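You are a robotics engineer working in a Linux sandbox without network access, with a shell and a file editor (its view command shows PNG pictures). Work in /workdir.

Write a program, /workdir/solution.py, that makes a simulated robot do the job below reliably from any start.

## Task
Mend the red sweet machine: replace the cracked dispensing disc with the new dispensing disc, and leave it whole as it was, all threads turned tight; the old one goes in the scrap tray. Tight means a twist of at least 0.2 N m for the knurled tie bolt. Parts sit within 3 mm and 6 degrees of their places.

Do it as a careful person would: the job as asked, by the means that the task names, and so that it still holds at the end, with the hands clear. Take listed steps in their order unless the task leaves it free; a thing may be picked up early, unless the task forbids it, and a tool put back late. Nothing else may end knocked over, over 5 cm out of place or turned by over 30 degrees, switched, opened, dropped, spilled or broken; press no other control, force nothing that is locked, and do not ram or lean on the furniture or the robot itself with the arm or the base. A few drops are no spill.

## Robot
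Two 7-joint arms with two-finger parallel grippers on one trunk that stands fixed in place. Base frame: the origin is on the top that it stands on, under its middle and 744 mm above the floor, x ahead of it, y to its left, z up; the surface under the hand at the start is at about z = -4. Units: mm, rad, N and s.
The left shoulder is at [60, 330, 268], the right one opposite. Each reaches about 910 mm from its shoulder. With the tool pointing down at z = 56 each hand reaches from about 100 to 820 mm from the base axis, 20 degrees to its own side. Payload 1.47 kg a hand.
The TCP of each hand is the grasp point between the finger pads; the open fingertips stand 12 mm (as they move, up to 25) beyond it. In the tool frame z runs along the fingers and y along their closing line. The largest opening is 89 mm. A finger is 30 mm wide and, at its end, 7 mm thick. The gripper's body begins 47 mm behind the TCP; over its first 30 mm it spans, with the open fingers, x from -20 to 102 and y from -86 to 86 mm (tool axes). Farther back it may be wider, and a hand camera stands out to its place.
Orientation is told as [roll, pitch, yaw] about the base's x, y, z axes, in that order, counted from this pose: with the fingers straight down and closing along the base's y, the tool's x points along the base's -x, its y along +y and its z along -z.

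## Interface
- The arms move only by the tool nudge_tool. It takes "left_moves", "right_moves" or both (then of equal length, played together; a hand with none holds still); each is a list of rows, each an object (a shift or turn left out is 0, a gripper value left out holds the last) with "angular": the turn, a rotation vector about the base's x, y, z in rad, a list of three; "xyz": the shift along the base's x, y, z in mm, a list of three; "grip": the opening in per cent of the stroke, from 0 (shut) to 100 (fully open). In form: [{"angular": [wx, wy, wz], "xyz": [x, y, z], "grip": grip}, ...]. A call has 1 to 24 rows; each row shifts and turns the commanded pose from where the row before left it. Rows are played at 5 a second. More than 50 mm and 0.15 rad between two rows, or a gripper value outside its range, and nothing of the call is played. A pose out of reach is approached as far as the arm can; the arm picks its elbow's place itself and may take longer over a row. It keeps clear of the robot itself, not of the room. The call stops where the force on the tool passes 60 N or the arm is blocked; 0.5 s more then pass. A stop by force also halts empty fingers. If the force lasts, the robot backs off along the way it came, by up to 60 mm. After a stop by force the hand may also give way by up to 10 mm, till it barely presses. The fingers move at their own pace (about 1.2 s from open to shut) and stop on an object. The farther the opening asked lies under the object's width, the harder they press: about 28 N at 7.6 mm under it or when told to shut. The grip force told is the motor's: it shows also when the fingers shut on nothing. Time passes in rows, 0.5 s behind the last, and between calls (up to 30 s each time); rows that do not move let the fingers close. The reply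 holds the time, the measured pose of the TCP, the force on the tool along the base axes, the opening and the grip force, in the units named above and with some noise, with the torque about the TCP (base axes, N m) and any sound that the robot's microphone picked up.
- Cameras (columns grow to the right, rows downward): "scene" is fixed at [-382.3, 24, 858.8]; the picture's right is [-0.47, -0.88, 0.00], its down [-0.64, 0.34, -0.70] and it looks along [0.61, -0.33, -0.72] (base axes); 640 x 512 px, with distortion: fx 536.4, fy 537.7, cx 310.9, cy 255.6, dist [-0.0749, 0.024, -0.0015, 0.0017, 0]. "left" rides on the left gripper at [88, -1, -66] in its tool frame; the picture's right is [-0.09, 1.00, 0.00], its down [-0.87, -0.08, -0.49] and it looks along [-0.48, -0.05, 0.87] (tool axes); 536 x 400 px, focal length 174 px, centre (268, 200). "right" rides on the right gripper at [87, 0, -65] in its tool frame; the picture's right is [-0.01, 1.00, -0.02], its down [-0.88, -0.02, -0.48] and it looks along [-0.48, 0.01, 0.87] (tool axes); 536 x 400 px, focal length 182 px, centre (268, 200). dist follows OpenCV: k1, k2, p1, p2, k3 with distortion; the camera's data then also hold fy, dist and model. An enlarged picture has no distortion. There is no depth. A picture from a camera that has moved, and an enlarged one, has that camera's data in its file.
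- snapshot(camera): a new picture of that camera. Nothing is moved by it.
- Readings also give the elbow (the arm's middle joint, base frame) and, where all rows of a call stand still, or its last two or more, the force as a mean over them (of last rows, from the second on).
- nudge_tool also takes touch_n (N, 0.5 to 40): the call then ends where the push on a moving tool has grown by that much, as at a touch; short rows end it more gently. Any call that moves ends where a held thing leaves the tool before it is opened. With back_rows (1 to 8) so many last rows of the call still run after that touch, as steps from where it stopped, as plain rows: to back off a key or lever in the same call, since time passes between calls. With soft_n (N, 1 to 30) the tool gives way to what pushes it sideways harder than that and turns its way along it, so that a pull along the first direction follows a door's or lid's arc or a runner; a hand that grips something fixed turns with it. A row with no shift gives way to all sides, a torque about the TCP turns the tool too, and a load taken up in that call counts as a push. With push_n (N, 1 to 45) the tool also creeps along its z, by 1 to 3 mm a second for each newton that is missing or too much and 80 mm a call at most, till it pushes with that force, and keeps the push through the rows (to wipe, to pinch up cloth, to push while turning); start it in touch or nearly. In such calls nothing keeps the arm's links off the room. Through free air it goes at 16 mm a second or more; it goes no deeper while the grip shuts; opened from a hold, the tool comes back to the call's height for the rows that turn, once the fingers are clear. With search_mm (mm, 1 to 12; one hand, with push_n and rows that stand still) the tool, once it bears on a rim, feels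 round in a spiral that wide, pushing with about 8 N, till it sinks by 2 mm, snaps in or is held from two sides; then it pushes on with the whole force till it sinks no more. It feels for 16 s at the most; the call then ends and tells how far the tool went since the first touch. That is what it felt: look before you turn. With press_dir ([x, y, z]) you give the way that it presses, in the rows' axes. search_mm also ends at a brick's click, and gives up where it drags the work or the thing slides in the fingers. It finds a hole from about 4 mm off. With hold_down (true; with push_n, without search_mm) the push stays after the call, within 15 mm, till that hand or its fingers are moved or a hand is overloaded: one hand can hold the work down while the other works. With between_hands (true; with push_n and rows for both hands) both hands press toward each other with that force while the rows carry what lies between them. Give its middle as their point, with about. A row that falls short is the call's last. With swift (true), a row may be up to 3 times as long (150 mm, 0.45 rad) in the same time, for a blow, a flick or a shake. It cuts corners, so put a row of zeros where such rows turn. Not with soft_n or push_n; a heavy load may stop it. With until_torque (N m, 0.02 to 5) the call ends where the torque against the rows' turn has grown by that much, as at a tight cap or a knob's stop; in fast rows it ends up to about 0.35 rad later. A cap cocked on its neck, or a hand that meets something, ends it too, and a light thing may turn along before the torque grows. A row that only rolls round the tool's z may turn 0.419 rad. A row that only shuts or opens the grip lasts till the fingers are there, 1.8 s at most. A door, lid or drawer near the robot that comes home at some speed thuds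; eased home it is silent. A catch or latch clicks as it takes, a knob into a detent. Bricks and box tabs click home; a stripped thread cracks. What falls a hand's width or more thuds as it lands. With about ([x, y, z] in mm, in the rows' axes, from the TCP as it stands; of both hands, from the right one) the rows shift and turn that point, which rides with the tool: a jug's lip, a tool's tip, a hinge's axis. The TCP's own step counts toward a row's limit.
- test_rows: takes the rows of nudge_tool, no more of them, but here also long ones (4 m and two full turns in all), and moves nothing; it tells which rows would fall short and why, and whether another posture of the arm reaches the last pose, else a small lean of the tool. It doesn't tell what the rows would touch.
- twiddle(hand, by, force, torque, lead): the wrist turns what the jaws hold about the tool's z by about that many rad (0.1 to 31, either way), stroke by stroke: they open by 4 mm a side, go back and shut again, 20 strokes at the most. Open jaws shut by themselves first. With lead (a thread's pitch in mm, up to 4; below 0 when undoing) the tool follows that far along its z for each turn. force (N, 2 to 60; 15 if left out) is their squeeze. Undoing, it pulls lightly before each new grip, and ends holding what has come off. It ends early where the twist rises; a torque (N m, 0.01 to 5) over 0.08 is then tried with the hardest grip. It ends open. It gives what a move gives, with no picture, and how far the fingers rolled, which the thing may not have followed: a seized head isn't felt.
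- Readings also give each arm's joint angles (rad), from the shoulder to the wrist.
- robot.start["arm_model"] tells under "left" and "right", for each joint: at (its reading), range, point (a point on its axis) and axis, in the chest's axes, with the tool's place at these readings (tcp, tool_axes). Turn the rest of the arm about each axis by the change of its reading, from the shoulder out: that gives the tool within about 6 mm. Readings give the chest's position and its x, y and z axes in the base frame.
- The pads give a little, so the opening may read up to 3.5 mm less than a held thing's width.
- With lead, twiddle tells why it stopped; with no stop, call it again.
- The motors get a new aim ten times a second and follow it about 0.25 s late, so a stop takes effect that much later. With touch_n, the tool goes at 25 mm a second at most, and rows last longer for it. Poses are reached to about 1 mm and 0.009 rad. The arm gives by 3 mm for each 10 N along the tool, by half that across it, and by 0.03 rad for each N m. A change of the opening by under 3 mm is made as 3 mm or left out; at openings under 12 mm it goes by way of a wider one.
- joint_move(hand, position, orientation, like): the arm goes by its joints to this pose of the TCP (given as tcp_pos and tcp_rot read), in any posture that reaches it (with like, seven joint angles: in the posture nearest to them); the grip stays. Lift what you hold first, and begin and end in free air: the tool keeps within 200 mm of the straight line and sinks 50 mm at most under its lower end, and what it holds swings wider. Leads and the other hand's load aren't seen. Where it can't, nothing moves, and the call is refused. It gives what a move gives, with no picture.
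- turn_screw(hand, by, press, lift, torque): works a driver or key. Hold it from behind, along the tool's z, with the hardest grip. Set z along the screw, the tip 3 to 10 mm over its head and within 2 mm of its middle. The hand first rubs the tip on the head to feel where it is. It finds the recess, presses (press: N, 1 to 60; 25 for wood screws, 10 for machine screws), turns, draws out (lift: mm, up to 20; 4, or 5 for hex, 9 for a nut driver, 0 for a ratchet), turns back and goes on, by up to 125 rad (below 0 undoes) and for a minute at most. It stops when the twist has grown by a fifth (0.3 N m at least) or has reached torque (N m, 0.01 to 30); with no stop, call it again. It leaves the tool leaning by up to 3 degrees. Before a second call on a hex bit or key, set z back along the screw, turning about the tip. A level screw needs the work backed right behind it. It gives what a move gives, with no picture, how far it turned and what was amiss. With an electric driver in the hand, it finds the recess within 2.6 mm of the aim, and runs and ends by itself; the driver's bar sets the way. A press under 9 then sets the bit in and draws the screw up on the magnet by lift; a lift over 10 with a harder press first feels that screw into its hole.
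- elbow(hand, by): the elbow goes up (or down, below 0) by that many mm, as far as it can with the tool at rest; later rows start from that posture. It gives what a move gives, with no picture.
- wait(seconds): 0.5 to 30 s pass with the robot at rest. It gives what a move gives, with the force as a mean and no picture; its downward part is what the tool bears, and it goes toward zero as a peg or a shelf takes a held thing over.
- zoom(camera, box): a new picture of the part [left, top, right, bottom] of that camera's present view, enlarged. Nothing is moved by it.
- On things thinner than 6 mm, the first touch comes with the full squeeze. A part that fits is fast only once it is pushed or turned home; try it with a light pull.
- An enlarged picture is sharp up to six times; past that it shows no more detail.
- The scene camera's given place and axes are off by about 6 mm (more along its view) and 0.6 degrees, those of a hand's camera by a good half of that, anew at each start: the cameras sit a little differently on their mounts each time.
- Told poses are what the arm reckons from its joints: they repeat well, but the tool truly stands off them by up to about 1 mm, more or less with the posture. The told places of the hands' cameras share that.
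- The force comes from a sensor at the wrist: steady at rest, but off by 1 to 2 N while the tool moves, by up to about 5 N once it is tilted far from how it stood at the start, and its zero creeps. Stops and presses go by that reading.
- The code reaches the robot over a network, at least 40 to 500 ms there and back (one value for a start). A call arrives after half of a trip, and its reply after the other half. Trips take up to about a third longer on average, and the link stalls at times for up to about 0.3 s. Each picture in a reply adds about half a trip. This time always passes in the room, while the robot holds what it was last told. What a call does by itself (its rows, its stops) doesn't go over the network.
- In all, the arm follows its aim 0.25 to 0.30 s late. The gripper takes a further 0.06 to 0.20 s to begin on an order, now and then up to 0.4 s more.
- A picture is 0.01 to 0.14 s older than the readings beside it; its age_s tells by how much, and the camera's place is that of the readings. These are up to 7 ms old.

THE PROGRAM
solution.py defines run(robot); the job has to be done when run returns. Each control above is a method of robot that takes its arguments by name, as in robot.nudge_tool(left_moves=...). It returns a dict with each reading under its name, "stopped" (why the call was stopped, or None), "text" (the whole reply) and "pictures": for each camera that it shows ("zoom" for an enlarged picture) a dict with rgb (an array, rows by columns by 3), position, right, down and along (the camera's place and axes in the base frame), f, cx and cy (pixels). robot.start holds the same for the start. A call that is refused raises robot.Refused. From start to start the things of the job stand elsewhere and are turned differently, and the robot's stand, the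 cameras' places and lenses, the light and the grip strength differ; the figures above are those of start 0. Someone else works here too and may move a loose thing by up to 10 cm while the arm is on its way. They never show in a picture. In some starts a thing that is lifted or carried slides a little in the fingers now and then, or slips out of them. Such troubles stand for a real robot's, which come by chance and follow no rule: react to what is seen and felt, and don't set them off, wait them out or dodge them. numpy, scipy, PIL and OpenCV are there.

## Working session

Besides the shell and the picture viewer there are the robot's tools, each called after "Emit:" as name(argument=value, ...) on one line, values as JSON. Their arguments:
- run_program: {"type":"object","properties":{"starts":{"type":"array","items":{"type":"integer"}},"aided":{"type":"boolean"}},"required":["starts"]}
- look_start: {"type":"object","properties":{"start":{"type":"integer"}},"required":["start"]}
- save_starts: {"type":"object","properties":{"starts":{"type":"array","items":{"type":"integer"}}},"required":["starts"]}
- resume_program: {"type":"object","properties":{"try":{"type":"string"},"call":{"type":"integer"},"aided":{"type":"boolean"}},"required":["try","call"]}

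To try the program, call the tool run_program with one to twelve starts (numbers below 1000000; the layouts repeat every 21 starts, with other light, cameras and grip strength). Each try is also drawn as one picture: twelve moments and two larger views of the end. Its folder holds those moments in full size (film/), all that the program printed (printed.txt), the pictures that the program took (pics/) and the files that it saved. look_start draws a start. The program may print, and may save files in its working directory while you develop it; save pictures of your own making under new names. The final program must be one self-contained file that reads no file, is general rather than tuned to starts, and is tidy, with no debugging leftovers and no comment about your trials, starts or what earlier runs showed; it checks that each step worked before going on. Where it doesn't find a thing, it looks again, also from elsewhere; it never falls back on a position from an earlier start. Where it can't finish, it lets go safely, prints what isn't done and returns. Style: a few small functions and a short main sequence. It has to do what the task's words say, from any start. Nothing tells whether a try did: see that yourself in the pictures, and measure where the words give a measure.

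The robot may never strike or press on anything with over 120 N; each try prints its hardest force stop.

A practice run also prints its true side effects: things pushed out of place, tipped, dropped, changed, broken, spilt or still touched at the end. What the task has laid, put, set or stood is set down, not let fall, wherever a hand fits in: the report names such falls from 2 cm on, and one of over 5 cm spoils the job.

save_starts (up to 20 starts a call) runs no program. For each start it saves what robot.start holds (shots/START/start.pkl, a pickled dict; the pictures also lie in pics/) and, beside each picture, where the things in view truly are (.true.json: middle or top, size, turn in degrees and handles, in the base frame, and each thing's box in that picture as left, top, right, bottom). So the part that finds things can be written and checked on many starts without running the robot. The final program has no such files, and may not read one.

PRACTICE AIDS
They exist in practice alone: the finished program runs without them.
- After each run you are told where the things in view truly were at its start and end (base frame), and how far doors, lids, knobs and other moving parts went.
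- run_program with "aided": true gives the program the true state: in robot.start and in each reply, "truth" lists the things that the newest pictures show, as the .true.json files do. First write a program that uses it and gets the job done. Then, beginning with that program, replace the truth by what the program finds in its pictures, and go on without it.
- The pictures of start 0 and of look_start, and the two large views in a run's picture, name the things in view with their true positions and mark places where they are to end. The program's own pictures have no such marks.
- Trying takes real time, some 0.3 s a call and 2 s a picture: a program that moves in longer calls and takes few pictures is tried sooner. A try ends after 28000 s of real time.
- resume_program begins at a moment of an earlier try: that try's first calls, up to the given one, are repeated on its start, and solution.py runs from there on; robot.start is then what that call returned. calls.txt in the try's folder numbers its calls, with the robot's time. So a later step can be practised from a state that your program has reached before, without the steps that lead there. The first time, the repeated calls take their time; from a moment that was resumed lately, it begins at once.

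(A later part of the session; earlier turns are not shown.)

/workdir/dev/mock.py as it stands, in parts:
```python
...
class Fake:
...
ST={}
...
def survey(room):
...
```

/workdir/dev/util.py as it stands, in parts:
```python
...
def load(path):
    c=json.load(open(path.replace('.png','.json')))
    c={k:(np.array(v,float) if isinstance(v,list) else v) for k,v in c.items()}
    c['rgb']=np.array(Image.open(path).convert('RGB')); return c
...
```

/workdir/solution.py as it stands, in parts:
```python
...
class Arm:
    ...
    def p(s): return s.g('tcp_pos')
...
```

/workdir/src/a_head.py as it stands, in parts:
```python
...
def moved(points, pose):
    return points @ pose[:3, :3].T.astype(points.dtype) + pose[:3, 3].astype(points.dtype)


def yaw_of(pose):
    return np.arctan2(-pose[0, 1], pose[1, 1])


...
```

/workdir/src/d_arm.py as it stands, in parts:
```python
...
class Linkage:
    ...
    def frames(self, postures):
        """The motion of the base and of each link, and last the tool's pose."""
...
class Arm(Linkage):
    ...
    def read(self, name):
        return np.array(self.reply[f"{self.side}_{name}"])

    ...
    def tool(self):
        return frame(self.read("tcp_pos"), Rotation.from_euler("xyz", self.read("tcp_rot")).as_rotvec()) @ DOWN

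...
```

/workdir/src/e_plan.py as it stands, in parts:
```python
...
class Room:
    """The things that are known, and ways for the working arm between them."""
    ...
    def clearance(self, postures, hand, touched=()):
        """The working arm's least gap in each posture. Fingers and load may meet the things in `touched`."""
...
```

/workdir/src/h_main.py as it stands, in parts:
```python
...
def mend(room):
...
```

```bash
cd /workdir; cat src/g_work.py src/h_main.py; cat dev/mock.py dev/both.sh dev/ed.py dev/lib.py dev/util.py
```

```text
# ---------------------------------------------------------------- moving parts

def parking(room, part, toward=None):
    """Poses for a part on bare table, roomy and near the machine."""
    grid = np.array([(x, y, 0.) for x, y in product(range(-640, 640, 20), range(-400, 401, 20))])
    spots, busy = moved(grid, room.table.pose), np.ones(len(grid))
    for view in room.views:
        pixels, _, seen = view.trace(np.stack([spots, 0 * spots + UP, 0 * spots + UP], 1))
        clutter = cv2.blur(view.strength + (view.rgb.min(2) > 235) * np.float32(.05), (41, 41))
        busy = np.where(seen, np.minimum(busy, clutter[tuple(pixels.astype(int).T[::-1])]), busy)
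    outs = [norm(spots[:, :2] - arm.shoulder[:2, 3], axis=1) for arm in (room.arm, room.idle)]
    gap = np.min([room.distance(spots + 12 * UP, (room.table, part)), room.edge_gap(spots) - 15, outs[1] - 110], 0)
    costs = (norm(spots - (room.machine.pose if toward is None else toward)[:3, 3], axis=1) + 4 * np.maximum(0, 125 - gap)
             + 2 * np.maximum(0, abs(outs[0] - 430) - 150) + 3000 * np.minimum(busy, .1))
    costs[gap < 80], chosen = np.inf, []
    while len(chosen) < 10 and np.isfinite(costs).any():
        chosen.append(spots[costs.argmin()])
        costs[norm(spots - chosen[-1], axis=1) < 70] = np.inf
    centred = frame((55 * (part is room.bolt), 0, 0)) @ part.lying(0 * UP, 0)
    return [(frame(spot) @ spin(yaw) @ centred, rank * .25) for rank, spot in enumerate(chosen) for yaw in around(8) + rank]


def descents(part, poses):
    """The upright paths by which the tool comes down to these poses."""
    heights = np.linspace(max(115, part.rise * part.size + 22), 0, 5)
    return np.stack([raised(poses, height) for height in heights], 1)


def loaded_hand(part, grasp):
    return np.vstack([hand_balls(part.opening), part.balls(inv(grasp))])


def best_goal(room, part, grasp, goals):
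    """Of the (pose, cost) goals, the handiest for this grasp: its cost, its pose and the posture above it."""
    poses, extra = map(np.array, zip(*goals))
    postures, costs = room.entries(descents(part, poses @ grasp), loaded_hand(part, grasp), room.pile(poses[0]) + [part])
    best = np.argmin(costs + extra)
    return costs[best] + extra[best], poses[best], postures[best]


def plan_move(room, part, goals):
    """A grasp that suits both ends: (posture above the part, its turn, grasp, goal, posture above the goal) or None."""
    turns = np.array([spin(angle) for angle in around(18 if part is room.bolt and room.fitted(part) else 1)])
    picks, plans = [], []
    for grasp in part.grasps:
        postures, costs = room.entries(descents(part, part.pose @ turns @ grasp), loaded_hand(part, grasp), room.pile(part.pose), 16)
        picks += [(cost + 4 * np.arccos(-grasp[2, 2].clip(-1, 1)), posture, turn, grasp)
                  for cost, posture, turn in zip(costs, postures, turns) if cost < np.inf]
    for cost, posture, turn, grasp in sorted(picks, key=lambda pick: pick[0]):
        more, goal, above = best_goal(room, part, grasp, goals)
        if more < np.inf:
            plans.append((cost + more, posture, turn, grasp, goal, above))
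        if len(plans) * len(goals) > 150:
            break
    return min(plans, key=lambda plan: plan[0])[1:] if plans else None


def pick(room, part, grasp):
    """From above a part: go down, take it and lift it."""
    arm, over, pose = room.arm, room.arm.tool[2, 3], part.pose @ grasp
    arm.glide(raised(pose, 22), opening=part.opening)
    if arm.glide(pose, pace=4, touch_n=4):
        if arm.tool[2, 3] > pose[2, 3] + 3.5:
            raise Trouble(f"the fingers met something above the {part.name}")
        arm.nudge(2 * UP)
    arm.grip(0)
    if abs(arm.read("grip_width") - part.width * part.size) > 2.9:
        raise Trouble(f"the fingers did not close on the {part.name}")
    part.held, arm.load = inv(arm.tool) @ part.pose, part
    part.held[1, 3] = inv(grasp)[1, 3]
    arm.nudge((over - arm.tool[2, 3]) * UP, pace=14)


def let_go(room, pose):
    """Open, note where the part now is, and rise."""
    arm, part = room.arm, room.arm.load
    arm.grip(part.opening)
    part.pose = pose
    arm.nudge(115 * UP, pace=30)


def lay_down(room, goal):
    arm, part = room.arm, room.arm.load
    arm.glide(raised(goal, 14) @ inv(part.held), pace=30)
    if not arm.nudge(-26 * UP, pace=3, touch_n=3):
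        raise Trouble(f"nothing was felt under the {part.name}")
    let_go(room, goal)


def seat(room, goal):
    """Lower the carried part into the machine by touch, feeling around where it lands too high."""
    arm, part = room.arm, room.arm.load
    measure_held(arm)
    pose = goal @ inv(part.held)
    arm.glide(raised(pose, part.rise * part.size + 6), pace=30)
    for k in range(14):
        aim = pose[:2, 3] + .9 * np.sqrt(k) * np.array([np.cos(2.4 * k), np.sin(2.4 * k)])
        arm.nudge(np.r_[aim - arm.tool[:2, 3], 0])
        arm.nudge((pose[2, 3] - 4 - arm.tool[2, 3]) * UP, pace=3, touch_n=3.5)
        if arm.tool[2, 3] < pose[2, 3] + 2.5:
            return let_go(room, goal)
        arm.nudge(4 * UP)
    raise Trouble(f"the {part.name} does not go into its seat")


def confirm(room, part, **options):
    """Measure a part from where the hand is. A fitted part also tells where the machine stands."""
    if not measure(room, part, **options):
        part.lost = True
        raise Trouble(f"the {part.name} is not where it should be")
    if room.fitted(part):
        play = .2 if part in (room.old, room.new, room.plate) else 3
        off = part.pose[:2, 3] - room.machine.pose[:2, 3]
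        for thing in room.pile(room.machine.pose)[1:]:
            if thing is not part:
                thing.pose[:2, 3] += off * max(0, 1 - play / (norm(off) + 1e-9))


def recover(room, part):
    """After a mishap: put down what is still held, and get the hand clear."""
    arm = room.arm
    holding = arm.load and arm.read("grip_width") > part.width * .4
    if arm.load and not holding:
        fell = arm.tool @ part.held
        part.pose, part.lost = part.lying(np.r_[fell[:2, 3], room.table.pose[2, 3]], yaw_of(fell)), True
        if room.fitted(part):
            part.pose = room.home(part)
    if not holding:
        arm.grip(part.opening)
    for _ in range(4):
        if room.clearance(arm.posture[None], arm.hand)[0] < 15:
            arm.nudge(45 * UP, pace=15)
    if holding:
        cost, goal, above = best_goal(room, part, inv(part.held), parking(room, part))
        if cost == np.inf:
            raise Trouble(f"there is nowhere to put the {part.name}")
        room.travel(above)
        lay_down(room, goal)


def attempt_move(room, part, targets):
    """One go at bringing a part to one of targets(). True once it is there."""
    if part.lost:
        find_again(room, part)
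    plan = plan_move(room, part, targets())
    if not plan:
        room.change_arms()
        plan = plan_move(room, part, targets())
    direct = bool(plan)
    plan = plan or plan_move(room, part, parking(room, part, targets()[0][0]))
    if not plan:
        return False
    if room.arm.camera_fix is None:
        calibrate(room, part, part.outline[:, 0, 2].max())
        return False
    posture, turn, grasp, goal, above = plan
    part.pose = part.pose @ turn
    room.travel(posture)
    confirm(room, part)
    pick(room, part, grasp)
    room.travel(above)
    if apart(goal, room.machine.pose) > 30:
        lay_down(room, goal)
        confirm(room, part)
        return direct
    seat(room, goal)
    confirm(room, part)
    return abs(part.pose[2, 3] - goal[2, 3]) < 2.8 and (part is room.bolt or abs(yaw_of(inv(goal) @ part.pose)) < .07)


def move(room, part, targets):
    for _ in range(8):
        try:
            if attempt_move(room, part, targets):
                return
        except Trouble as trouble:
            print(f"Trying again: {trouble}.")
            recover(room, part)
    raise Trouble(f"the {part.name} could not be moved")


def take_off(room, part):
    move(room, part, lambda: parking(room, part))


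def fit(room, part):
    turns = around(18 if part is room.bolt else 3 if part is room.new else 1)
    height = THREAD * (part is room.bolt)
    move(room, part, lambda: [(raised(room.home(part), height) @ spin(turn), 0) for turn in turns])


def scrap(room, part):
    move(room, part, lambda: [(room.tray.pose @ frame((x, 0, 4)) @ spin(yaw), abs(x) / 15)
                              for x, yaw in product((0, -15, 15), around(18))])


def note_turn(room, part, *alike):
    """See how a part is turned in the machine; the others are to be turned like it."""
    if not any(inspect(room, part, twist=part.repeat / 2) for _ in range(2)):
        find_again(room, part)
    for each in part, *alike:
        each.yaw = yaw_of(part.pose)
        if room.fitted(each):
            each.pose = frame(each.pose[:3, 3]) @ spin(each.yaw)


# ---------------------------------------------------------------- the thread

THREAD = 5.5  # how far the bolt is screwed in; its pitch is 1 mm


def reach_knob(room, sense):
    """Put the open fingers around the knob from above. Gives the turn that one stroke can make."""
    arm, bolt = room.arm, room.bolt
    grasp = frame((fingertip(bolt.width) + 2.5) * UP) @ DOWN
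    for stroke in sense * np.array([5.8, 4.5, 3, 1.5]):
        turns = [spin(yaw) for yaw in around(24)]
        paths = [[raised(bolt.pose @ turn @ grasp, height) for height in (100, 50)]
                 + [bolt.pose @ turn @ spin(roll) @ grasp for roll in np.linspace(0, stroke, 14)] for turn in turns]
        chosen = room.visit(paths, hand_balls(bolt.opening), room.pile(bolt.pose))
        if chosen is not None:
            confirm(room, room.lid)
            bolt.pose[:2, 3] = room.lid.pose[:2, 3]
            pose = bolt.pose @ turns[chosen] @ grasp
            arm.glide(raised(pose, 22), opening=bolt.opening)
            if arm.glide(pose, pace=4, touch_n=4):
                raise Trouble("the fingers met something above the knob")
            return stroke
    raise Trouble("the knob is out of reach")


def unscrew(room):
    """Turn the bolt out, stroke by stroke, till a light pull meets nothing."""
    arm, bolt = room.arm, room.bolt
    stroke = reach_knob(room, 1)
    start = arm.tool
    for turned in np.arange(stroke, 20 * PI, stroke):
        arm.grip(0)
        arm.nudge(stroke / (2 * PI) * UP, stroke * UP, swing=.41)
        if turned > 7 * PI:
            arm.nudge(2.5 * UP)
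        pull = arm.read("force")[2]
        if turned > 7 * PI:
            arm.nudge(-2.5 * UP)
        arm.grip(bolt.opening)
        if turned > 7 * PI and pull > arm.read("force")[2] - 2.5:
            bolt.pose = raised(bolt.pose, THREAD)
            return arm.nudge(60 * UP)
        arm.nudge(0 * UP, -stroke * UP, swing=.41)
        arm.glide(raised(start, min(THREAD, turned / (2 * PI))))
    raise Trouble("the tie bolt does not come loose")


def tighten(room):
    """Screw the bolt in under a light push, then twist it tight."""
    arm, bolt = room.arm, room.bolt
    stroke = reach_knob(room, -1)
    start = arm.tool
    for turned in np.arange(-stroke, 20 * PI, -stroke):
        slack = arm.read("wrist_torque")[2]
        arm.grip(0)
        if arm.nudge(0 * UP, stroke * UP, swing=.3 if turned < 8 * PI else .12, push_n=3, until_torque=.3):
            twist = arm.read("wrist_torque")[2] - slack
            arm.grip(bolt.opening)
            return arm.nudge(100 * UP)
        arm.grip(bolt.opening)
        arm.nudge(0 * UP, -stroke * UP, swing=.41)
        arm.glide(raised(start, -min(THREAD, turned / (2 * PI))))
    raise Trouble("the tie bolt does not get tight")


# ---------------------------------------------------------------- the job

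def get_ready(room):
    """Leave the work to the nearer arm, and measure the machine with its camera."""
    survey(room)
    work = np.array([room.machine.pose, room.machine.pose, room.new.pose, room.tray.pose])
    if apart(work, room.arm.shoulder).sum() < apart(work, room.idle.shoulder).sum():
        room.arm, room.idle = room.idle, room.arm
    room.change_arms()
    calibrate(room, room.machine, 230, .05)
    stack_up(room)


def mend(room):
    get_ready(room)
    unscrew(room)
    for part in room.bolt, room.lid, room.globe:
        take_off(room, part)
    note_turn(room, room.plate, room.collar)
    for part in room.collar, room.plate:
        take_off(room, part)
    note_turn(room, room.old, room.new)
    scrap(room, room.old)
    for part in room.new, room.plate, room.collar, room.globe, room.lid, room.bolt:
        fit(room, part)
    tighten(room)
    room.stow()


def run(robot):
    room = Room(robot)
    try:
        mend(room)
    except Trouble as trouble:
        print(f"The job is not finished: {trouble}.")
"""kinematic dry run of the plan on the surveyed layouts"""
exec(open('/workdir/dev/lib.py').read())
import pickle,os,traceback
cv2.setNumThreads(1)
class Fake:
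    class Refused(Exception): pass
    def __init__(s,start): s.start=start
def setq(a,q):
    T=a.frames(q[None])[0,8]; a.reply=dict(a.reply); k=a.side
    a.reply.update({k+'_joint angles':q,k+'_tcp_pos':T[:3,3],k+'_tcp_rot':Rotation.from_matrix((T@DOWN)[:3,:3]).as_euler('xyz')})
ST={}
def jump(a,q): ST['jumps']+=1; ST['path']+=abs(q-a.posture).max(); setq(a,q)
def nudge(a,shift,turn=(0,0,0),pace=40,swing=.14,opening=None,**st):
    if opening: a.reply[a.side+'_grip_width']=opening
    hit=st.get('touch_n') and a.load is not None
    if hit and abs(shift[2]+26)<1e-6: shift=-14*UP
    T=a.tool; q=a.posture[None]
    for k in np.linspace(0,1,3+int(norm(turn)*4)):
        P=frame(turn=np.multiply(turn,k))@T; P[:3,3]=T[:3,3]+np.multiply(shift,k); q,ok=a.steer(q,P,4)
    if not ok[0] or (q<a.low).any() or (q>a.high).any(): ST['log']+=' !LIMIT'
    setq(a,q[0]); return bool(hit or 'until_torque' in st)
def grip(a,w):
    a.load=None; a.reply[a.side+'_grip_width']=w or ST['part'].width*ST['part'].size
Arm.jump,Arm.nudge,Arm.grip=jump,nudge,grip
Arm.look=lambda a,e=None:ST['V'][0]
def measure(room,thing,*a,**k): ST['part']=thing; return True
def measure_held(*a): return True
def calibrate(room,thing,*a,**k): room.arm.camera_fix=np.eye(4); ST['log']+=' cal'
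_pick=pick
def pick(room,part,grasp,*a):
    ST['part']=part; ST['log']+=' %s:%s%d'%(room.arm.side[0].upper(),part.name.split()[0][:3],round(np.degrees(np.arcsin(grasp[2,0])))); _pick(room,part,grasp,*a)
_rk=reach_knob
def reach_knob(*a):
    r=_rk(*a); ST['log']+=' knob%.1f'%r; return r
_survey=survey
def look_around(room):
    for c in util.survey(ST['s'])[0]:
        if c['cam']=='scene': continue
        v=View(c); l=c['read']; k=c['cam']; T=frame(l[k+'_tcp_pos'],Rotation.from_euler('xyz',l[k+'_tcp_rot']).as_rotvec())@DOWN
        f=hand_balls(89)[:IN_SIGHT]; v.hide(moved(f[:,:3],T),f[:,3]); room.views.append(v)
    ST['V']=room.views
def survey(room):
    f=f"/tmp/W{ST['s']}.pkl"
    if os.path.exists(f):
        look_around(room)
        for t in room.things: t.pose,t.size=pickle.load(open(f,'rb'))[t.name]
    else:
        v=Room.visit; Room.visit=lambda *a,**k:None
        try: _survey(room)
        finally: Room.visit=v
        pickle.dump({t.name:(t.pose,t.size) for t in room.things},open(f,'wb'))
    T={**util.truth(ST['s']),**util.survey(ST['s'])[1]}
    for t,n in((room.machine,'sweet machine lid'),(room.new,'new dispensing disc'),(room.tray,'gum scrap'),(room.leaflet,'leaflet'),(room.stand,'bolt stand')):
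        if t.pose is None: ST['log']+=' NO-'+t.name
        elif n in T and norm(t.pose[:2,3]-(T[n].get('centre') or T[n]['top'])[:2])>14: ST['log']+=' BAD-'+t.name
if __name__=='__main__':
  for s in map(int,sys.argv[1:]):
    ST.update(s=s,jumps=0,path=0,log=''); t=time.time(); room=Room(Fake(util.survey(s)[2][0]))
    try: mend(room)
    except Trouble as e: ST['log']+=' FAIL '+str(e)
    print(s,ST['log'],'| jumps',ST['jumps'],'rad',round(ST['path']),'cpu',round(time.time()-t),flush=True)
export OMP_NUM_THREADS=1 OPENBLAS_NUM_THREADS=1
f=$1; shift; printf '%s\n' "$@" | xargs -P2 -n1 python3 $f 2>&1 | sort -n -s -k1,1 | cut -c1-330
import glob
def sub(a,b,n=1):
    hits=[f for f in sorted(glob.glob('/workdir/src/*.py')) if a in open(f).read()]
    c=sum(open(f).read().count(a) for f in hits); assert c==n or (n==0 and c),(c,a)
    for f in hits: s=open(f).read(); open(f,'w').write(s.replace(a,b))
def func(name,new):
    import re
    for f in sorted(glob.glob('/workdir/src/*.py')):
        s=open(f).read(); m=re.search(r'^( *)def '+name+r'\(.*?\n(?=\n+(?:\1)?[^ \n]|\n*\Z)',s,re.S|re.M)
        if m: open(f,'w').write(s[:m.start()]+(new.strip('\n')+'\n'+s[m.end():] if new else s[m.end():].lstrip('\n'))); return
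    raise KeyError(name)
import sys,glob,time; sys.path.insert(0,'/workdir/dev')
import util
from PIL import Image
for f in sorted(glob.glob('/workdir/src/*.py')): exec(compile(open(f).read(),f,'exec'))
np.set_printoptions(suppress=True,precision=2,linewidth=220)
def sviews(s):
    V,T,L=util.survey(s); T={**util.truth(s),**T}
    return [View(c) for c in V if c['cam']!='scene'],T,L
def gpose(g): return frame(g[:3],g[3]*UP)@np.diag([g[4]]*3+[1])
def overlay(v,Es,k=1):
    im=cv2.resize((255*(v.rgb/255.)**.75).astype(np.uint8),None,fx=k,fy=k,interpolation=cv2.INTER_CUBIC)
    for E,col in zip(Es,[(0,255,0),(0,255,255),(255,0,255),(255,255,0),(0,0,255),(255,255,255)]*3):
        p,_,s=v.trace(E)
        for u,w in p[s]: cv2.circle(im,(int((u+.5)*k),int((w+.5)*k)),1,col,-1)
    return im
def sheet(ims,cols,out='/tmp/m.png',scale=1):
    h=max(i.shape[0] for i in ims); w=max(i.shape[1] for i in ims)
    ims=[np.pad(i,((0,h-i.shape[0]),(0,w-i.shape[1]),(0,0))) for i in ims]
    ims=ims+[ims[0]*0]*(-len(ims)%cols)
    m=np.vstack([np.hstack(ims[i:i+cols]) for i in range(0,len(ims),cols)])
    Image.fromarray(cv2.resize(m,None,fx=scale,fy=scale,interpolation=cv2.INTER_AREA)).save(out)
import fit0
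def zv(n):
    r,k=n.split('/'); return View(fit0.corr(util.load(f'/workdir/runs/{r}_start10/pics/{k}_zoom.png'),np.load('/workdir/dev/cal10.npy')))
import numpy as np, json, pickle, cv2
from PIL import Image
def load(path):
    c=json.load(open(path.replace('.png','.json')))
    c={k:(np.array(v,float) if isinstance(v,list) else v) for k,v in c.items()}
    c['rgb']=np.array(Image.open(path).convert('RGB')); return c
def proj(c,P):
    v=np.asarray(P,float)-c['position']; z=v@c['along']; z=np.where(z>1,z,np.nan)
    x=v@c['right']/z; y=v@c['down']/z
    if 'dist' in c:
        k1,k2,p1,p2,k3=c['dist']; r=x*x+y*y; g=1+k1*r+k2*r*r+k3*r**3
        x,y=x*g+2*p1*x*y+p2*(r+2*x*x), y*g+p1*(r+2*y*y)+2*p2*x*y
        x=np.where(r<1.5,x,np.nan)
    return np.stack([c['cx']+c['f']*x,c['cy']+c.get('fy',c['f'])*y],-1)
def ray(c,u,v):
    return c['along']+(u-c['cx'])/c['f']*c['right']+(v-c['cy'])/c.get('fy',c['f'])*c['down']
def onplane(c,u,v,z):
    d=ray(c,u,v); return c['position']+d*(z-c['position'][2])/d[2]
def ortho(c,ctr,half,z,res):
    g=np.arange(-half,half,res)
    X,Y=np.meshgrid(ctr[0]+g,ctr[1]-g)
    uv=np.nan_to_num(proj(c,np.stack([X,Y,np.full_like(X,z)],-1)),nan=-99).astype(np.float32)
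    return cv2.remap(c['rgb'],uv[...,0],uv[...,1],cv2.INTER_LINEAR)
def truth(s):
    T={}
    import glob
    for d in glob.glob('/workdir/shots/*'):
        if int(d.split('/')[-1])%21==s%21:
            for c in ['scene','left','right']:
                for t in json.load(open(f'{d}/pics/000_{c}.true.json'))['things']: T.setdefault(t['name'],t)
    return T
def start(s): return pickle.load(open(f'/workdir/shots/{s}/start.pkl','rb'))
import glob
def survey(s):
    L=pickle.load(open(glob.glob(f'/workdir/runs/01[34]_start{s}/survey.pkl')[0],'rb'))
    V=[];T={}
    for l in L:
        for k,c in l['pictures'].items():
            c={a:(np.array(v,float) if isinstance(v,list) else v) for a,v in c.items()}; c['cam']=k; c['read']=l; V.append(c)
        for t in l.get('truth',[]): T.setdefault(t['name'],t)
    return V,T,L
```

```bash
cd /workdir; ls runs; ls runs/011_start10 | head -20; cat > dev/dbg_route.py <<'EOF'
import sys; args=sys.argv[1:]; __name__='x'
exec(open('/workdir/dev/mock.py').read())
_route=Room.route
def route(self,goal):
    try: return _route(self,goal)
    except Trouble:
        ends=np.array([self.arm.posture,goal]); print('ends',ends,self.clearance(ends,self.arm.hand))
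        print(self.arm.frames(ends)[:,8,:3,3], self.arm.load and self.arm.load.name)
        P=np.linspace(*ends,15); print(self.clearance(P,self.arm.hand)); print(self.arm.frames(P)[:,8,:3,3].T)
        for t in self.things: print(t.name,None if t.pose is None else t.pose[:3,3])
        print(self.idle.posture,self.idle.tool[:3,3]); sys.exit()
Room.route=route
s=int(args[0]); ST.update(s=s,jumps=0,path=0,log=''); room=Room(Fake(util.survey(s)[2][0]))
try: mend(room)
finally: print(ST['log'])
EOF
time python3 dev/dbg_route.py 52
```

```text
003_start10
004_start10
005_start10
006_start10
007_start10
008_start10
009_start10
010_start10
011_start10
012_start10
013_start42
013_start43
013_start44
013_start45
013_start46
013_start47
013_start48
013_start49
013_start50
013_start51
013_start52
013_start53
014_start54
014_start55
014_start56
014_start57
014_start58
014_start59
014_start60
014_start61
014_start62
calls.txt
film
film.png
pics
printed.txt
solution.py
 cal knob5.8 L:tie-50 L:lid0 L:glo0 L:col0 L:bru0 L:cra0 L:new0 L:bru0 L:col0 L:glo0 L:lid0 L:tie-50 knob-5.8
real	0m46.610s
user	0m46.340s
sys	0m0.087s
```

View /workdir/start0/pics/000_scene.png

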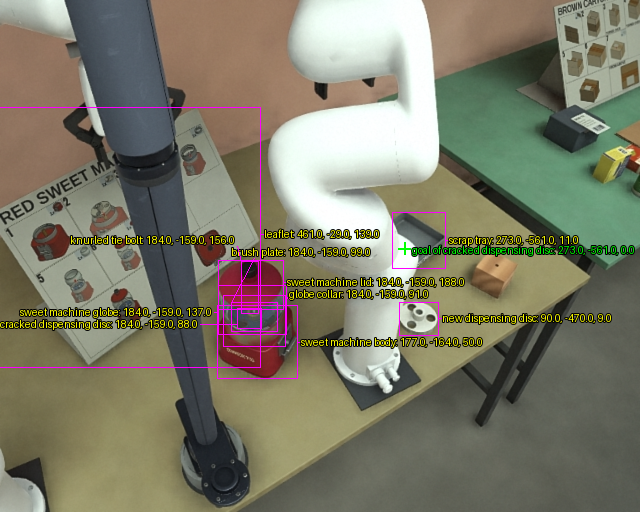

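```bash
cd /workdir; python3 - <<'EOF'
s=open('dev/mock.py').read()
s=s.replace("if __name__=='__main__':","""_route=Room.route
def route(self,goal):
    try: return _route(self,goal)
    except Trouble:
        ends=np.array([self.arm.posture,goal]); P=np.linspace(*ends,15); ST['log']+=' NOROUTE'
        print(ST['s'],ST['log'],'ends',ends,self.clearance(P,self.arm.hand),self.arm.frames(P)[:,8,:3,3].T,self.idle.tool[:3,3],sep='\\n',file=open('/tmp/noroute.txt','a'))
        raise
Room.route=route
if __name__=='__main__':""")
open('dev/mock.py','w').write(s)
EOF
rm -f /tmp/noroute.txt; (bash dev/both.sh dev/mock.py $(seq 42 62) > /tmp/mock_all.txt 2>&1 &) ; cat dev/base.py | head -70; grep -n -i "torque\|twist" runs/0{04,05,11,12}_start10/printed.txt | head -5; head -c 2500 runs/012_start10/printed.txt
```

```text
import numpy as np, time
np.set_printoptions(suppress=True,precision=3,linewidth=200)
from scipy.spatial.transform import Rotation as Rot
DOWN = np.diag([-1., 1., -1.])
def rz(a): return Rot.from_rotvec([0,0,a]).as_matrix()
def tool(yaw, tilt=0.):
    return rz(yaw) @ Rot.from_rotvec([0,-tilt,0]).as_matrix() @ DOWN
class Arm:
    def __init__(s, robot, side):
        s.r, s.side = robot, side
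        s.last = robot.start
        if side+'_tcp_pos' not in s.last: s.last = robot.wait(seconds=0.5)
    def g(s,k): return np.array(s.last[s.side+'_'+k])
    @property
    def p(s): return s.g('tcp_pos')
    @property
    def R(s): return Rot.from_euler('xyz', s.g('tcp_rot')).as_matrix() @ DOWN
    def show(s, tag=''):
        extra={k:v for k,v in s.last.items() if not k.startswith(('left','right','chest')) and k not in('text','pictures','truth','t','stopped','arm_model')}
        print(tag, 't',s.last['t'], s.p, s.g('tcp_rot'), 'F', s.g('force'), 'T', s.g('wrist_torque'), 'w', s.g('grip_width'), s.g('finger_force'), s.g('joint angles') if tag=='jm' else '', (s.last["stopped"] or "")[30:52], {k:v for k,v in extra.items() if "stopped" not in k})
    def rows(s, rows, **kw):
        s.last = s.r.nudge_tool(**{s.side+'_moves': rows}, **kw)
        return s.last
    def go(s, p, R=None, step=45., grip=None, **kw):
        d = np.asarray(p,float)-s.p
        w = np.zeros(3) if R is None else Rot.from_matrix(R @ s.R.T).as_rotvec()
        n = int(max(1, np.ceil(np.linalg.norm(d)/step), np.ceil(np.linalg.norm(w)/.14)))
        row = {'xyz': (d/n).tolist(), 'angular': (w/n).tolist()}
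        if grip is not None: row['grip']=grip/89*100
        while n>0:
            s.rows([row]*min(n,24), **kw); n-=24
            if s.last['stopped']: break
        s.show('go')
    def grip(s, w):
        s.rows([{'grip': w/89*100}]); s.show('grip')
    def snap(s):
        return s.r.snapshot(camera=s.side)['pictures'][s.side]
    def zoom(s, P, rad, cam=None):
        c = s.snap() if cam is None else s.r.snapshot(camera=cam)['pictures'][cam]
        v = np.asarray(P,float)-c['position']; z=v@c['along']
        u=c['cx']+c['f']*(v@c['right'])/z; w=c['cy']+c['f']*(v@c['down'])/z
        h=c['f']*rad/z
        H,W=c['rgb'].shape[:2]
        box=[int(max(0,u-h*W/H)),int(max(0,w-h)),int(min(W,u+h*W/H)),int(min(H,w+h))]
        r=s.r.zoom(camera=cam or s.side, box=box)
        return r
def truth(r):
    return {t['name']:t for t in r.get('truth',[])}
def roll(A,a,dz=0,**kw):
    n=int(np.ceil(abs(a)/.41)); A.rows([{'angular':[0,0,a/n],'xyz':[0,0,dz/n]}]*n,**kw); A.show('roll')
def tr(r,names):
    for n,t in truth(r).items():
        if any(k in n for k in names): print('   ',n,t.get('centre'),t['yaw'],t.get('tilt'),t.get('foot_top_z'))
def quiet(A,*a,**k):
    s=A.show; A.show=lambda *x:None
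    A.go(*a,**k); A.show=s
    if A.last['stopped']: A.show('STOP')
def park(A,q,z,w):
    quiet(A,[*q,A.p[2]]); quiet(A,[*q,z+10]); A.go([*q,z-8],touch_n=3); A.rows([{'grip':w/.89}]); quiet(A,[*q,220])
def fetch(A,q,z,w,Y,h=220):
    quiet(A,[*q,A.p[2]],tool(Y),grip=w); quiet(A,[*q,z+20]); quiet(A,[*q,z],touch_n=3); A.rows([{'grip':0}]); quiet(A,[*q,h])
runs/004_start10/printed.txt:7:left_wrist_torque: [-0.03, 0.0, 0.0]
runs/004_start10/printed.txt:15:right_wrist_torque: [0.01, -0.01, 0.01]
go t 383.9 [326.  -87.9 136.4] [ 0.004  0.    -2.372] F [ 0.  -0.5  0.3] T [0.03 0.04 0.01] w 0.0 22.0   the force on the tool {'stops so far': '1, the hardest at 60 N'}
go t 387.7 [326.7 -88.4 136.3] [ 0.004  0.    -2.372] F [-0.3 -0.5  0.7] T [0.   0.04 0.01] w 0.0 22.7   the force on the tool {'stops so far': '1, the hardest at 60 N'}
go t 390.9 [324.3 -88.1 136.6] [ 0.004  0.    -2.372] F [-0.2 -0.6  0.2] T [ 0.04 -0.01  0.01] w 0.0 22.4   the force on the tool {'stops so far': '1, the hardest at 60 N'}
go t 394.1 [325.4 -86.6 136.7] [ 0.004  0.    -2.372] F [-0.3 -0.8  0.4] T [0.04 0.   0.01] w 0.0 22.3   the force on the tool {'stops so far': '1, the hardest at 60 N'}
go t 397.2 [325.5 -88.9 136.6] [ 0.004  0.002 -2.372] F [-0.2 -0.6  0.2] T [ 0.07 -0.01  0.  ] w 0.0 22.1   the force on the tool {'stops so far': '1, the hardest at 60 N'}
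grip t 398.6 [325.4 -88.9 136.5] [ 0.004  0.002 -2.372] F [-0.1 -0.2 -0.3] T [0.03 0.   0.02] w 24.8 0.0   {'stops so far': '1, the hardest at 60 N'}
STOP t 408.2 [ 635.3 -276.2  153.7] [ 0.    -0.004  2.321] F [-0.3 -0.4 -0.4] T [ 0.07 -0.03  0.01] w 0.0 23.1   the held thing left t {'stops so far': '1, the hardest at 60 N'}
go t 413.8 [341.2 -32.7 120. ] [ 0.    -0.002  2.321] F [-0.6 -0.8  0.9] T [ 0.06 -0.05  0.  ] w 0.0 22.4   the force on the tool {'stops so far': '1, the hardest at 60 N'}
go t 430.6 [ 342.8 -102.5  192.2] [ 0.    -0.003 -2.339] F [-0.7 -0.2 -1.3] T [0.01 0.05 0.04] w 3.5 26.1   {'stops so far': '1, the hardest at 60 N'}
    sweet machine globe [306.0, -67.0, 135.0] 44.0 0 [93.0, 177.0]
go t 433.1 [ 340.5 -106.4  193.9] [ 0.     0.007 -2.341] F [ 0.3 -0.7  2.4] T [ 0.21 -0.11 -0.02] w 3.5 25.8   {'stops so far': '1, the hardest at 60 N'}
    sweet machine globe [304.0, -70.0, 137.0] 44.0 0 [94.0, 179.0]
go t 435.6 [ 340.6 -102.6  192.1] [ 0.002  0.003 -2.34 ] F [ 0.5  0.6 -1. ] T [ 0.1  -0.08 -0.02] w 3.5 25.4   {'stops so far': '1, the hardest at 60 N'}
    sweet machine globe [305.0, -67.0, 135.0] 44.0 0 [93.0, 177.0]
go t 452.9 [307.7 -66.3 219.9] [ 0.004  0.    -2.374] F [ 0.  -0.1 -1.4] T [0.01 0.01 0.  ] w 25.1 28.3   {'stops so far': '1, the hardest at 60 N'}
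    sweet machine lid [309.0, -66.0, 186.0] 44.0 0 [167.0, 206.0]
go t 456.1 [304.3 -69.6 220. ] [ 0.004  0.    -2.374] F [-0.1 -0.3 -1. ] T [ 0.04 -0.01  0.  ] w 25.1 28.1   {'stops so far': '1, the hardest at 60 N'}
    sweet machine lid [305.0, -69.0, 186.0] 44.0 0 [167.0, 205.0]
go t 458.4 [304.7 -66.4 219.8] [ 0.004  0.    -2.3
```

```bash
cd /workdir; cat > dev/hook.py <<'EOF'


# ==== development logging
import time as _time, pickle as _pickle, traceback as _tb
np.set_printoptions(suppress=True, precision=2, linewidth=220)
_L = open("log.txt", "w"); _T = {}; _S = dict(n=0, t=0, pic=0); _STATES = {}
_N = {"tie bolt": "knurled tie bolt", "lid": "sweet machine lid", "globe": "sweet machine globe", "collar": "globe collar", "brush plate": "brush plate",
      "cracked disc": "cracked dispensing disc", "new disc": "new dispensing disc", "machine": "sweet machine lid", "scrap tray": "scrap tray"}
def _log(*a): print(f"{_S['n']:3d} {_S['t']:6.1f}", *a, file=_L, flush=True)
class _Robot:
    def __init__(s, r): s.r = r; s.start = r.start; s.Refused = r.Refused
    def __getattr__(s, name):
        def f(**k):
            try: r = getattr(s.r, name)(**k)
            except s.Refused as e:
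                _log("  REFUSED", name, str(e)[:300]); raise
            _S['n'] += 1; _S['t'] = r.get('t', _S['t'])
            for t in r.get('truth', []): _T[t['name']] = t
            if name not in ('zoom', 'snapshot'):
                side = k.get('hand') or ('left' if 'left_moves' in k else 'right'); rows = k.get(side + '_moves', [])
                g = lambda x: np.array(r[side + '_' + x])
                what = f"{len(rows)}r {sum(np.array(x.get('xyz', [0, 0, 0.])) for x in rows).round(1)} {sum(x.get('angular', [0, 0, 0.])[2] for x in rows):.2f}" if rows else g('joint angles')
                _log("   .", name[:5], side[0], what, {a: b for a, b in k.items() if a.endswith(('_n', 'torque', '_mm'))} or '', '>', g('tcp_pos'), 'F', g('force'), 'T', g('wrist_torque'), 'w', g('grip_width'), r['stopped'] or '', r.get('heard') or '')
                if _S.get('text'): _log(r['text'])
            return r
        return f
def _err(thing):
    t = _T.get(_N.get(thing.name))
    if not t or thing.pose is None: return ''
    z = [b[0][2, 3] + s * b[1][2] for b in thing.blocks for s in (-1, 1)]
    c = moved(np.array([0, 0, (min(z) + max(z)) / 2 * thing.size]), thing.pose)
    return f"err {c - np.array(t.get('centre') or t['top'])} true yaw {t.get('yaw')} tilt {t.get('tilt')} z {t.get('foot_top_z')}"
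def _wrap(name):
    g = globals()[name]
    def f(room, *a, **k):
        th = a[0] if a and isinstance(a[0], Thing) else None
        if name in ('take_off', 'fit', 'scrap', 'unscrew', 'tighten', 'note_turn'):
            _log('=====', name, th.name if th else '')
            _STATES[_S['n']] = dict(side=room.arm.side, fix={x.side: x.camera_fix for x in (room.arm, room.idle)}, things={t.name: {q: getattr(t, q, None) for q in ('pose', 'size', 'yaw')} for t in room.things})
            _STATES[_S['n']] = _pickle.loads(_pickle.dumps(_STATES[_S['n']])); _pickle.dump(_STATES, open('states.pkl', 'wb'))
        before = None if th is None or th.pose is None else th.pose.copy(); held = room.load.held.copy() if name == 'measure_held' else None
        c = _time.process_time(); r = g(room, *a, **k); c = _time.process_time() - c
        if name in ('measure', 'calibrate', 'find_on_table', 'find_again') and th.pose is not None:
            _log(name, th.name, r, f"score {_S.get('score', 0):.2f}", th.pose[:3, 3], f"yaw {np.degrees(yaw_of(th.pose)):.1f} size {th.size:.3f}", '' if before is None else f"moved {th.pose[:3, 3] - before[:3, 3]}", _err(th), f"cpu {c:.1f}")
        elif name == 'find_on_table': _log(name, th.name, 'NONE', _S.get('score'))
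        if name == 'calibrate': _log('camera', room.arm.camera_fix[:3, 3], np.degrees(Rotation.from_matrix(room.arm.camera_fix[:3, :3]).as_rotvec()))
        if name == 'measure_held':
            d = inv(held) @ room.load.held; p = room.load; keep = p.pose; p.pose = room.tool @ p.held
            _log('held', p.name, r, d[:3, 3], np.degrees(Rotation.from_matrix(d[:3, :3]).as_rotvec()), _err(p)); p.pose = keep
        return r
    globals()[name] = f
_search = search
def search(*a, **k):
    r = _search(*a, **k); _S['score'] = r[1]; return r
for _n in ('take_off', 'fit', 'scrap', 'unscrew', 'tighten', 'note_turn', 'measure', 'calibrate', 'find_on_table', 'find_again', 'measure_held'): _wrap(_n)
_print = print
def print(*a, **k):
    _print(*a, **k)
    if 'file' not in k: _log('PRINT', *a)
_run = run
def run(robot):
    try: _run(_Robot(robot))
    except Exception: print(_tb.format_exc())
    for n, t in _T.items():
        if n in _N.values() or 'body' in n: _log('end', n, t.get('centre'), t.get('yaw'), t.get('tilt'), t.get('foot_top_z'))
    _print('calls', _S['n'], 't', _S['t'], 'cpu', round(_time.process_time()))
EOF
cat > dev/build.sh <<'EOF'
cd /workdir; cat src/*.py > solution.py; [ "$1" = clean ] || cat dev/hook.py "$@" >> solution.py; python3 -m py_compile solution.py && wc -l solution.py
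EOF
tail -c 200 src/a_head.py | cat -A | tail -4; for f in src/*.py; do tail -n 2 $f | wc -c; done; bash dev/build.sh
```

```text
    """Level distance between two poses."""$
    return norm(a[..., :2, 3] - b[..., :2, 3], axis=-1)$
$
$
2
2
2
2
2
2
2
85
1139 solution.py
```

Emit:
run_program(starts=[0,1,2,3,5,10], aided=true)

```text
start 0: the program ran to its end; ended at 1584 s after 1173 calls; force stops 0; side effects: the hand isn't clear of gum lid; picture: runs/015_start0/film.png
truly, at the start (base frame, mm): sweet machine body middle [177.0, -164.0, 50.0], turned -53.0 degrees; new dispensing disc middle [90.0, -470.0, 9.0], turned 84.0 degrees; brush plate middle [184.0, -159.0, 99.0], turned -53.0 degrees; globe collar middle [184.0, -159.0, 91.0], turned -53.0 degrees; sweet machine globe middle [184.0, -159.0, 137.0], turned -53.0 degrees; sweet machine lid middle [184.0, -159.0, 188.0], turned -53.0 degrees; knurled tie bolt middle [184.0, -159.0, 156.0], turned -53.0 degrees; cracked dispensing disc middle [184.0, -159.0, 88.0], turned -53.0 degrees; gum scrap top [273.0, -561.0, 0.0], turned -74.0 degrees; leaflet middle [461.0, -29.0, 139.0], turned -70.0 degrees; scrap tray middle [273.0, -561.0, 11.0], turned -74.0 degrees
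truly, at the end (base frame, mm): sweet machine body middle [185.0, -166.0, 50.0], turned -46.0 degrees; new dispensing disc middle [191.0, -160.0, 88.0], turned -46.0 degrees; brush plate middle [191.0, -160.0, 100.0], turned -47.0 degrees; globe collar middle [191.0, -159.0, 91.0], turned -46.0 degrees; sweet machine globe middle [191.0, -158.0, 137.0], turned -97.0 degrees; sweet machine lid middle [175.0, 66.0, 14.0], turned -104.0 degrees; knurled tie bolt middle [323.0, -345.0, 5.0], turned 76.0 degrees; cracked dispensing disc middle [269.0, -553.0, 14.0], turned -133.0 degrees; gum scrap top [273.0, -562.0, 0.0], turned -74.0 degrees; leaflet middle [461.0, -29.0, 139.0], turned -70.0 degrees
Trying again: the new disc does not go into its seat.
Trying again: the new disc does not go into its seat.
Trying again: the globe does not go into its seat.
Trying again: the globe does not go into its seat.
Trying again: the globe does not go into its seat.
Trying again: the globe does not go into its seat.
Trying again: the fingers did not close on the globe.
Trying again: the globe is not where it should be.
Trying again: the lid does not go into its seat.
Trying again: the lid does not go into its seat.
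Trying again: the lid does not go into its seat.
Trying again: the lid does not go into its seat.
Trying again: the lid does not go into its seat.
Trying again: the lid does not go into its seat.
Trying again: the lid does not go into its seat.
Trying again: the lid does not go into its seat.
The job is not finished: the lid slipped out of the fingers.
calls 1173 t 1584.3 cpu 125

start 1: the program ran to its end; ended at 213 s after 110 calls; force stops 0; side effects: none; picture: runs/015_start1/film.png
truly, at the start (base frame, mm): sweet machine body middle [440.0, -162.0, 54.0], turned 131.0 degrees; new dispensing disc middle [291.0, -65.0, 9.0], turned -139.0 degrees; brush plate middle [434.0, -168.0, 108.0], turned 131.0 degrees; globe collar middle [434.0, -168.0, 99.0], turned 131.0 degrees; sweet machine globe middle [434.0, -168.0, 150.0], turned 131.0 degrees; sweet machine lid middle [434.0, -168.0, 206.0], turned 131.0 degrees; knurled tie bolt middle [434.0, -168.0, 170.0], turned 131.0 degrees; cracked dispensing disc middle [434.0, -168.0, 96.0], turned 131.0 degrees; gum scrap top [139.0, 87.0, -2.0], turned 140.0 degrees; bolt stand middle [289.0, 239.0, 25.0], turned 170.0 degrees
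truly, at the end (base frame, mm): sweet machine body middle [440.0, -163.0, 54.0], turned 131.0 degrees; new dispensing disc middle [291.0, -65.0, 9.0], turned -139.0 degrees; brush plate middle [434.0, -168.0, 108.0], turned 131.0 degrees; globe collar middle [434.0, -168.0, 99.0], turned 131.0 degrees; sweet machine globe middle [434.0, -168.0, 150.0], turned 131.0 degrees; sweet machine lid middle [434.0, -168.0, 206.0], turned 131.0 degrees; knurled tie bolt middle [434.0, -168.0, 176.0], turned -62.0 degrees; cracked dispensing disc middle [434.0, -168.0, 96.0], turned 131.0 degrees; gum scrap top [139.0, 87.0, -2.0], turned 140.0 degrees
Trying again: the tie bolt is not where it should be.
Trying again: the tie bolt is not where it should be.
Trying again: the tie bolt is not where it should be.
Trying again: the tie bolt is not where it should be.
Trying again: the tie bolt is not where it should be.
Trying again: the tie bolt is not where it should be.
Trying again: the tie bolt is not where it should be.
Trying again: the tie bolt is not where it should be.
The job is not finished: the tie bolt could not be moved.
calls 110 t 213.4 cpu 43

start 2: the program ran to its end; ended at 264 s after 143 calls; force stops 0; side effects: none; picture: runs/015_start2/film.png
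truly, at the start (base frame, mm): sweet machine body middle [420.0, -193.0, 55.0], turned 167.0 degrees; new dispensing disc middle [349.0, 72.0, 11.0], turned -166.0 degrees; brush plate middle [418.0, -202.0, 109.0], turned 167.0 degrees; globe collar middle [418.0, -202.0, 100.0], turned 167.0 degrees; sweet machine globe middle [418.0, -202.0, 151.0], turned 167.0 degrees; sweet machine lid middle [418.0, -202.0, 206.0], turned 167.0 degrees; knurled tie bolt middle [418.0, -202.0, 171.0], turned 167.0 degrees; cracked dispensing disc middle [418.0, -202.0, 97.0], turned 167.0 degrees; gum scrap top [95.0, 154.0, 1.0], turned 113.0 degrees; leaflet middle [313.0, -521.0, 124.0], turned 129.0 degrees
truly, at the end (base frame, mm): sweet machine body middle [421.0, -189.0, 55.0], turned 171.0 degrees; new dispensing disc middle [349.0, 72.0, 11.0], turned -166.0 degrees; brush plate middle [419.0, -198.0, 110.0], turned 170.0 degrees; globe collar middle [420.0, -197.0, 100.0], turned 171.0 degrees; sweet machine globe middle [421.0, -198.0, 151.0], turned 171.0 degrees; sweet machine lid middle [422.0, -198.0, 206.0], turned 172.0 degrees; knurled tie bolt middle [599.0, -348.0, 7.0], turned -28.0 degrees; cracked dispensing disc middle [419.0, -197.0, 97.0], turned 171.0 degrees; gum scrap top [95.0, 154.0, 1.0], turned 113.0 degrees; leaflet middle [313.0, -521.0, 124.0], turned 129.0 degrees; label feeder middle [-355.0, 656.0, 34.0], turned 128.0 degrees
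Trying again: the tie bolt is not where it should be.
Trying again: the tie bolt is not where it should be.
Trying again: the fingers met something above the lid.
Trying again: the fingers met something above the lid.
Trying again: the fingers met something above the lid.
Trying again: the fingers met something above the lid.
Trying again: the fingers met something above the lid.
Trying again: the fingers met something above the lid.
Trying again: the fingers met something above the lid.
Trying again: the fingers met something above the lid.
The job is not finished: the lid could not be moved.
calls 143 t 263.9 cpu 51

start 3: the program ran to its end; ended at 217 s after 117 calls; force stops 0; side effects: none; picture: runs/015_start3/film.png
truly, at the start (base frame, mm): sweet machine body middle [179.0, 169.0, 53.0], turned -137.0 degrees; new dispensing disc middle [27.0, 115.0, 10.0], turned 85.0 degrees; brush plate middle [185.0, 163.0, 105.0], turned -137.0 degrees; globe collar middle [185.0, 163.0, 96.0], turned -137.0 degrees; sweet machine globe middle [185.0, 163.0, 146.0], turned -137.0 degrees; sweet machine lid middle [185.0, 163.0, 200.0], turned -137.0 degrees; knurled tie bolt middle [185.0, 163.0, 165.0], turned -137.0 degrees; cracked dispensing disc middle [185.0, 163.0, 94.0], turned -137.0 degrees; gum scrap top [256.0, -139.0, 0.0], turned -76.0 degrees; scrap tray middle [256.0, -139.0, 12.0], turned -76.0 degrees; leaflet middle [515.0, 525.0, 133.0], turned -89.0 degrees
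truly, at the end (base frame, mm): sweet machine body middle [180.0, 169.0, 53.0], turned -137.0 degrees; new dispensing disc middle [27.0, 115.0, 10.0], turned 85.0 degrees; brush plate middle [186.0, 163.0, 105.0], turned -137.0 degrees; globe collar middle [186.0, 163.0, 96.0], turned -137.0 degrees; sweet machine globe middle [186.0, 163.0, 146.0], turned -137.0 degrees; sweet machine lid middle [186.0, 164.0, 200.0], turned -137.0 degrees; knurled tie bolt middle [186.0, 163.0, 172.0], turned 3.0 degrees; cracked dispensing disc middle [186.0, 163.0, 94.0], turned -137.0 degrees; gum scrap top [256.0, -139.0, 0.0], turned -76.0 degrees
Trying again: the tie bolt is not where it should be.
Trying again: the tie bolt is not where it should be.
Trying again: the tie bolt is not where it should be.
Trying again: the tie bolt is not where it should be.
Trying again: the tie bolt is not where it should be.
Trying again: the tie bolt is not where it should be.
Trying again: the tie bolt is not where it should be.
Trying again: the tie bolt is not where it should be.
The job is not finished: the tie bolt could not be moved.
calls 117 t 217.3 cpu 44

start 5: the program ran to its end; ended at 806 s after 429 calls; force stops 0; side effects: none; picture: runs/015_start5/film.png
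truly, at the start (base frame, mm): sweet machine body middle [155.0, 160.0, 49.0], turned -71.0 degrees; new dispensing disc middle [-36.0, 143.0, 9.0], turned -111.0 degrees; brush plate middle [162.0, 162.0, 98.0], turned -71.0 degrees; globe collar middle [162.0, 162.0, 90.0], turned -71.0 degrees; sweet machine globe middle [162.0, 162.0, 136.0], turned -71.0 degrees; sweet machine lid middle [162.0, 162.0, 187.0], turned -71.0 degrees; knurled tie bolt middle [162.0, 162.0, 154.0], turned -71.0 degrees; cracked dispensing disc middle [162.0, 162.0, 87.0], turned -71.0 degrees; gum scrap top [176.0, -129.0, -1.0], turned -72.0 degrees; leaflet middle [468.0, 421.0, 130.0], turned -93.0 degrees
truly, at the end (base frame, mm): sweet machine body middle [155.0, 160.0, 49.0], turned -71.0 degrees; new dispensing disc middle [162.0, 163.0, 87.0], turned -72.0 degrees; brush plate middle [163.0, 163.0, 98.0], turned -71.0 degrees; globe collar middle [162.0, 164.0, 90.0], turned -74.0 degrees; sweet machine globe middle [302.0, 491.0, 54.0], turned 106.0 degrees; sweet machine lid middle [479.0, 54.0, 13.0], turned -117.0 degrees; knurled tie bolt middle [340.0, 31.0, 4.0], turned 179.0 degrees; cracked dispensing disc middle [173.0, -128.0, 12.0], turned -93.0 degrees; gum scrap top [176.0, -129.0, -1.0], turned -72.0 degrees
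Trying again: the new disc does not go into its seat.
Trying again: the fingers did not close on the new disc.
Trying again: the new disc is not where it should be.
Trying again: the new disc does not go into its seat.
Trying again: the fingers did not close on the globe.
Trying again: the fingers did not close on the globe.
Trying again: the fingers did not close on the globe.
Trying again: the globe slipped out of the fingers.
Trying again: the globe is lost.
The job is not finished: the globe could not be moved.
calls 429 t 805.6 cpu 111

start 10: the program ran to its end; ended at 262 s after 127 calls; force stops 0; side effects: none; picture: runs/015_start10/film.png
truly, at the start (base frame, mm): sweet machine body middle [311.0, -73.0, 48.0], turned 44.0 degrees; new dispensing disc middle [308.0, 145.0, 5.0], turned -172.0 degrees; brush plate middle [305.0, -67.0, 100.0], turned 44.0 degrees; globe collar middle [305.0, -67.0, 91.0], turned 44.0 degrees; sweet machine globe middle [305.0, -67.0, 140.0], turned 44.0 degrees; sweet machine lid middle [305.0, -67.0, 194.0], turned 44.0 degrees; knurled tie bolt middle [305.0, -67.0, 159.0], turned 44.0 degrees; cracked dispensing disc middle [305.0, -67.0, 88.0], turned 44.0 degrees; gum scrap top [116.0, 107.0, -5.0], turned 120.0 degrees
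truly, at the end (base frame, mm): sweet machine body middle [311.0, -73.0, 48.0], turned 44.0 degrees; new dispensing disc middle [308.0, 145.0, 5.0], turned -172.0 degrees; brush plate middle [307.0, -75.0, 114.0], turned 45.0 degrees; globe collar middle [-151.0, 96.0, 7.0], turned -37.0 degrees; sweet machine globe middle [317.0, -248.0, 32.0], turned 85.0 degrees; sweet machine lid middle [459.0, -205.0, 10.0], turned 36.0 degrees; knurled tie bolt middle [486.0, -31.0, 0.0], turned 18.0 degrees; cracked dispensing disc middle [305.0, -67.0, 88.0], turned 44.0 degrees; gum scrap top [116.0, 107.0, -5.0], turned 120.0 degrees; scrap tray middle [116.0, 107.0, 5.0], turned 120.0 degrees; bolt stand middle [219.0, 213.0, 20.0], turned 129.0 degrees; leaflet middle [431.0, -544.0, 120.0], turned 121.0 degrees
Trying again: a move was refused: it found no way there; nothing moved.
Trying again: no clear way was found for the arm.
The job is not finished: the brush plate slipped out of the fingers.
calls 126 t 261.8 cpu 60
```

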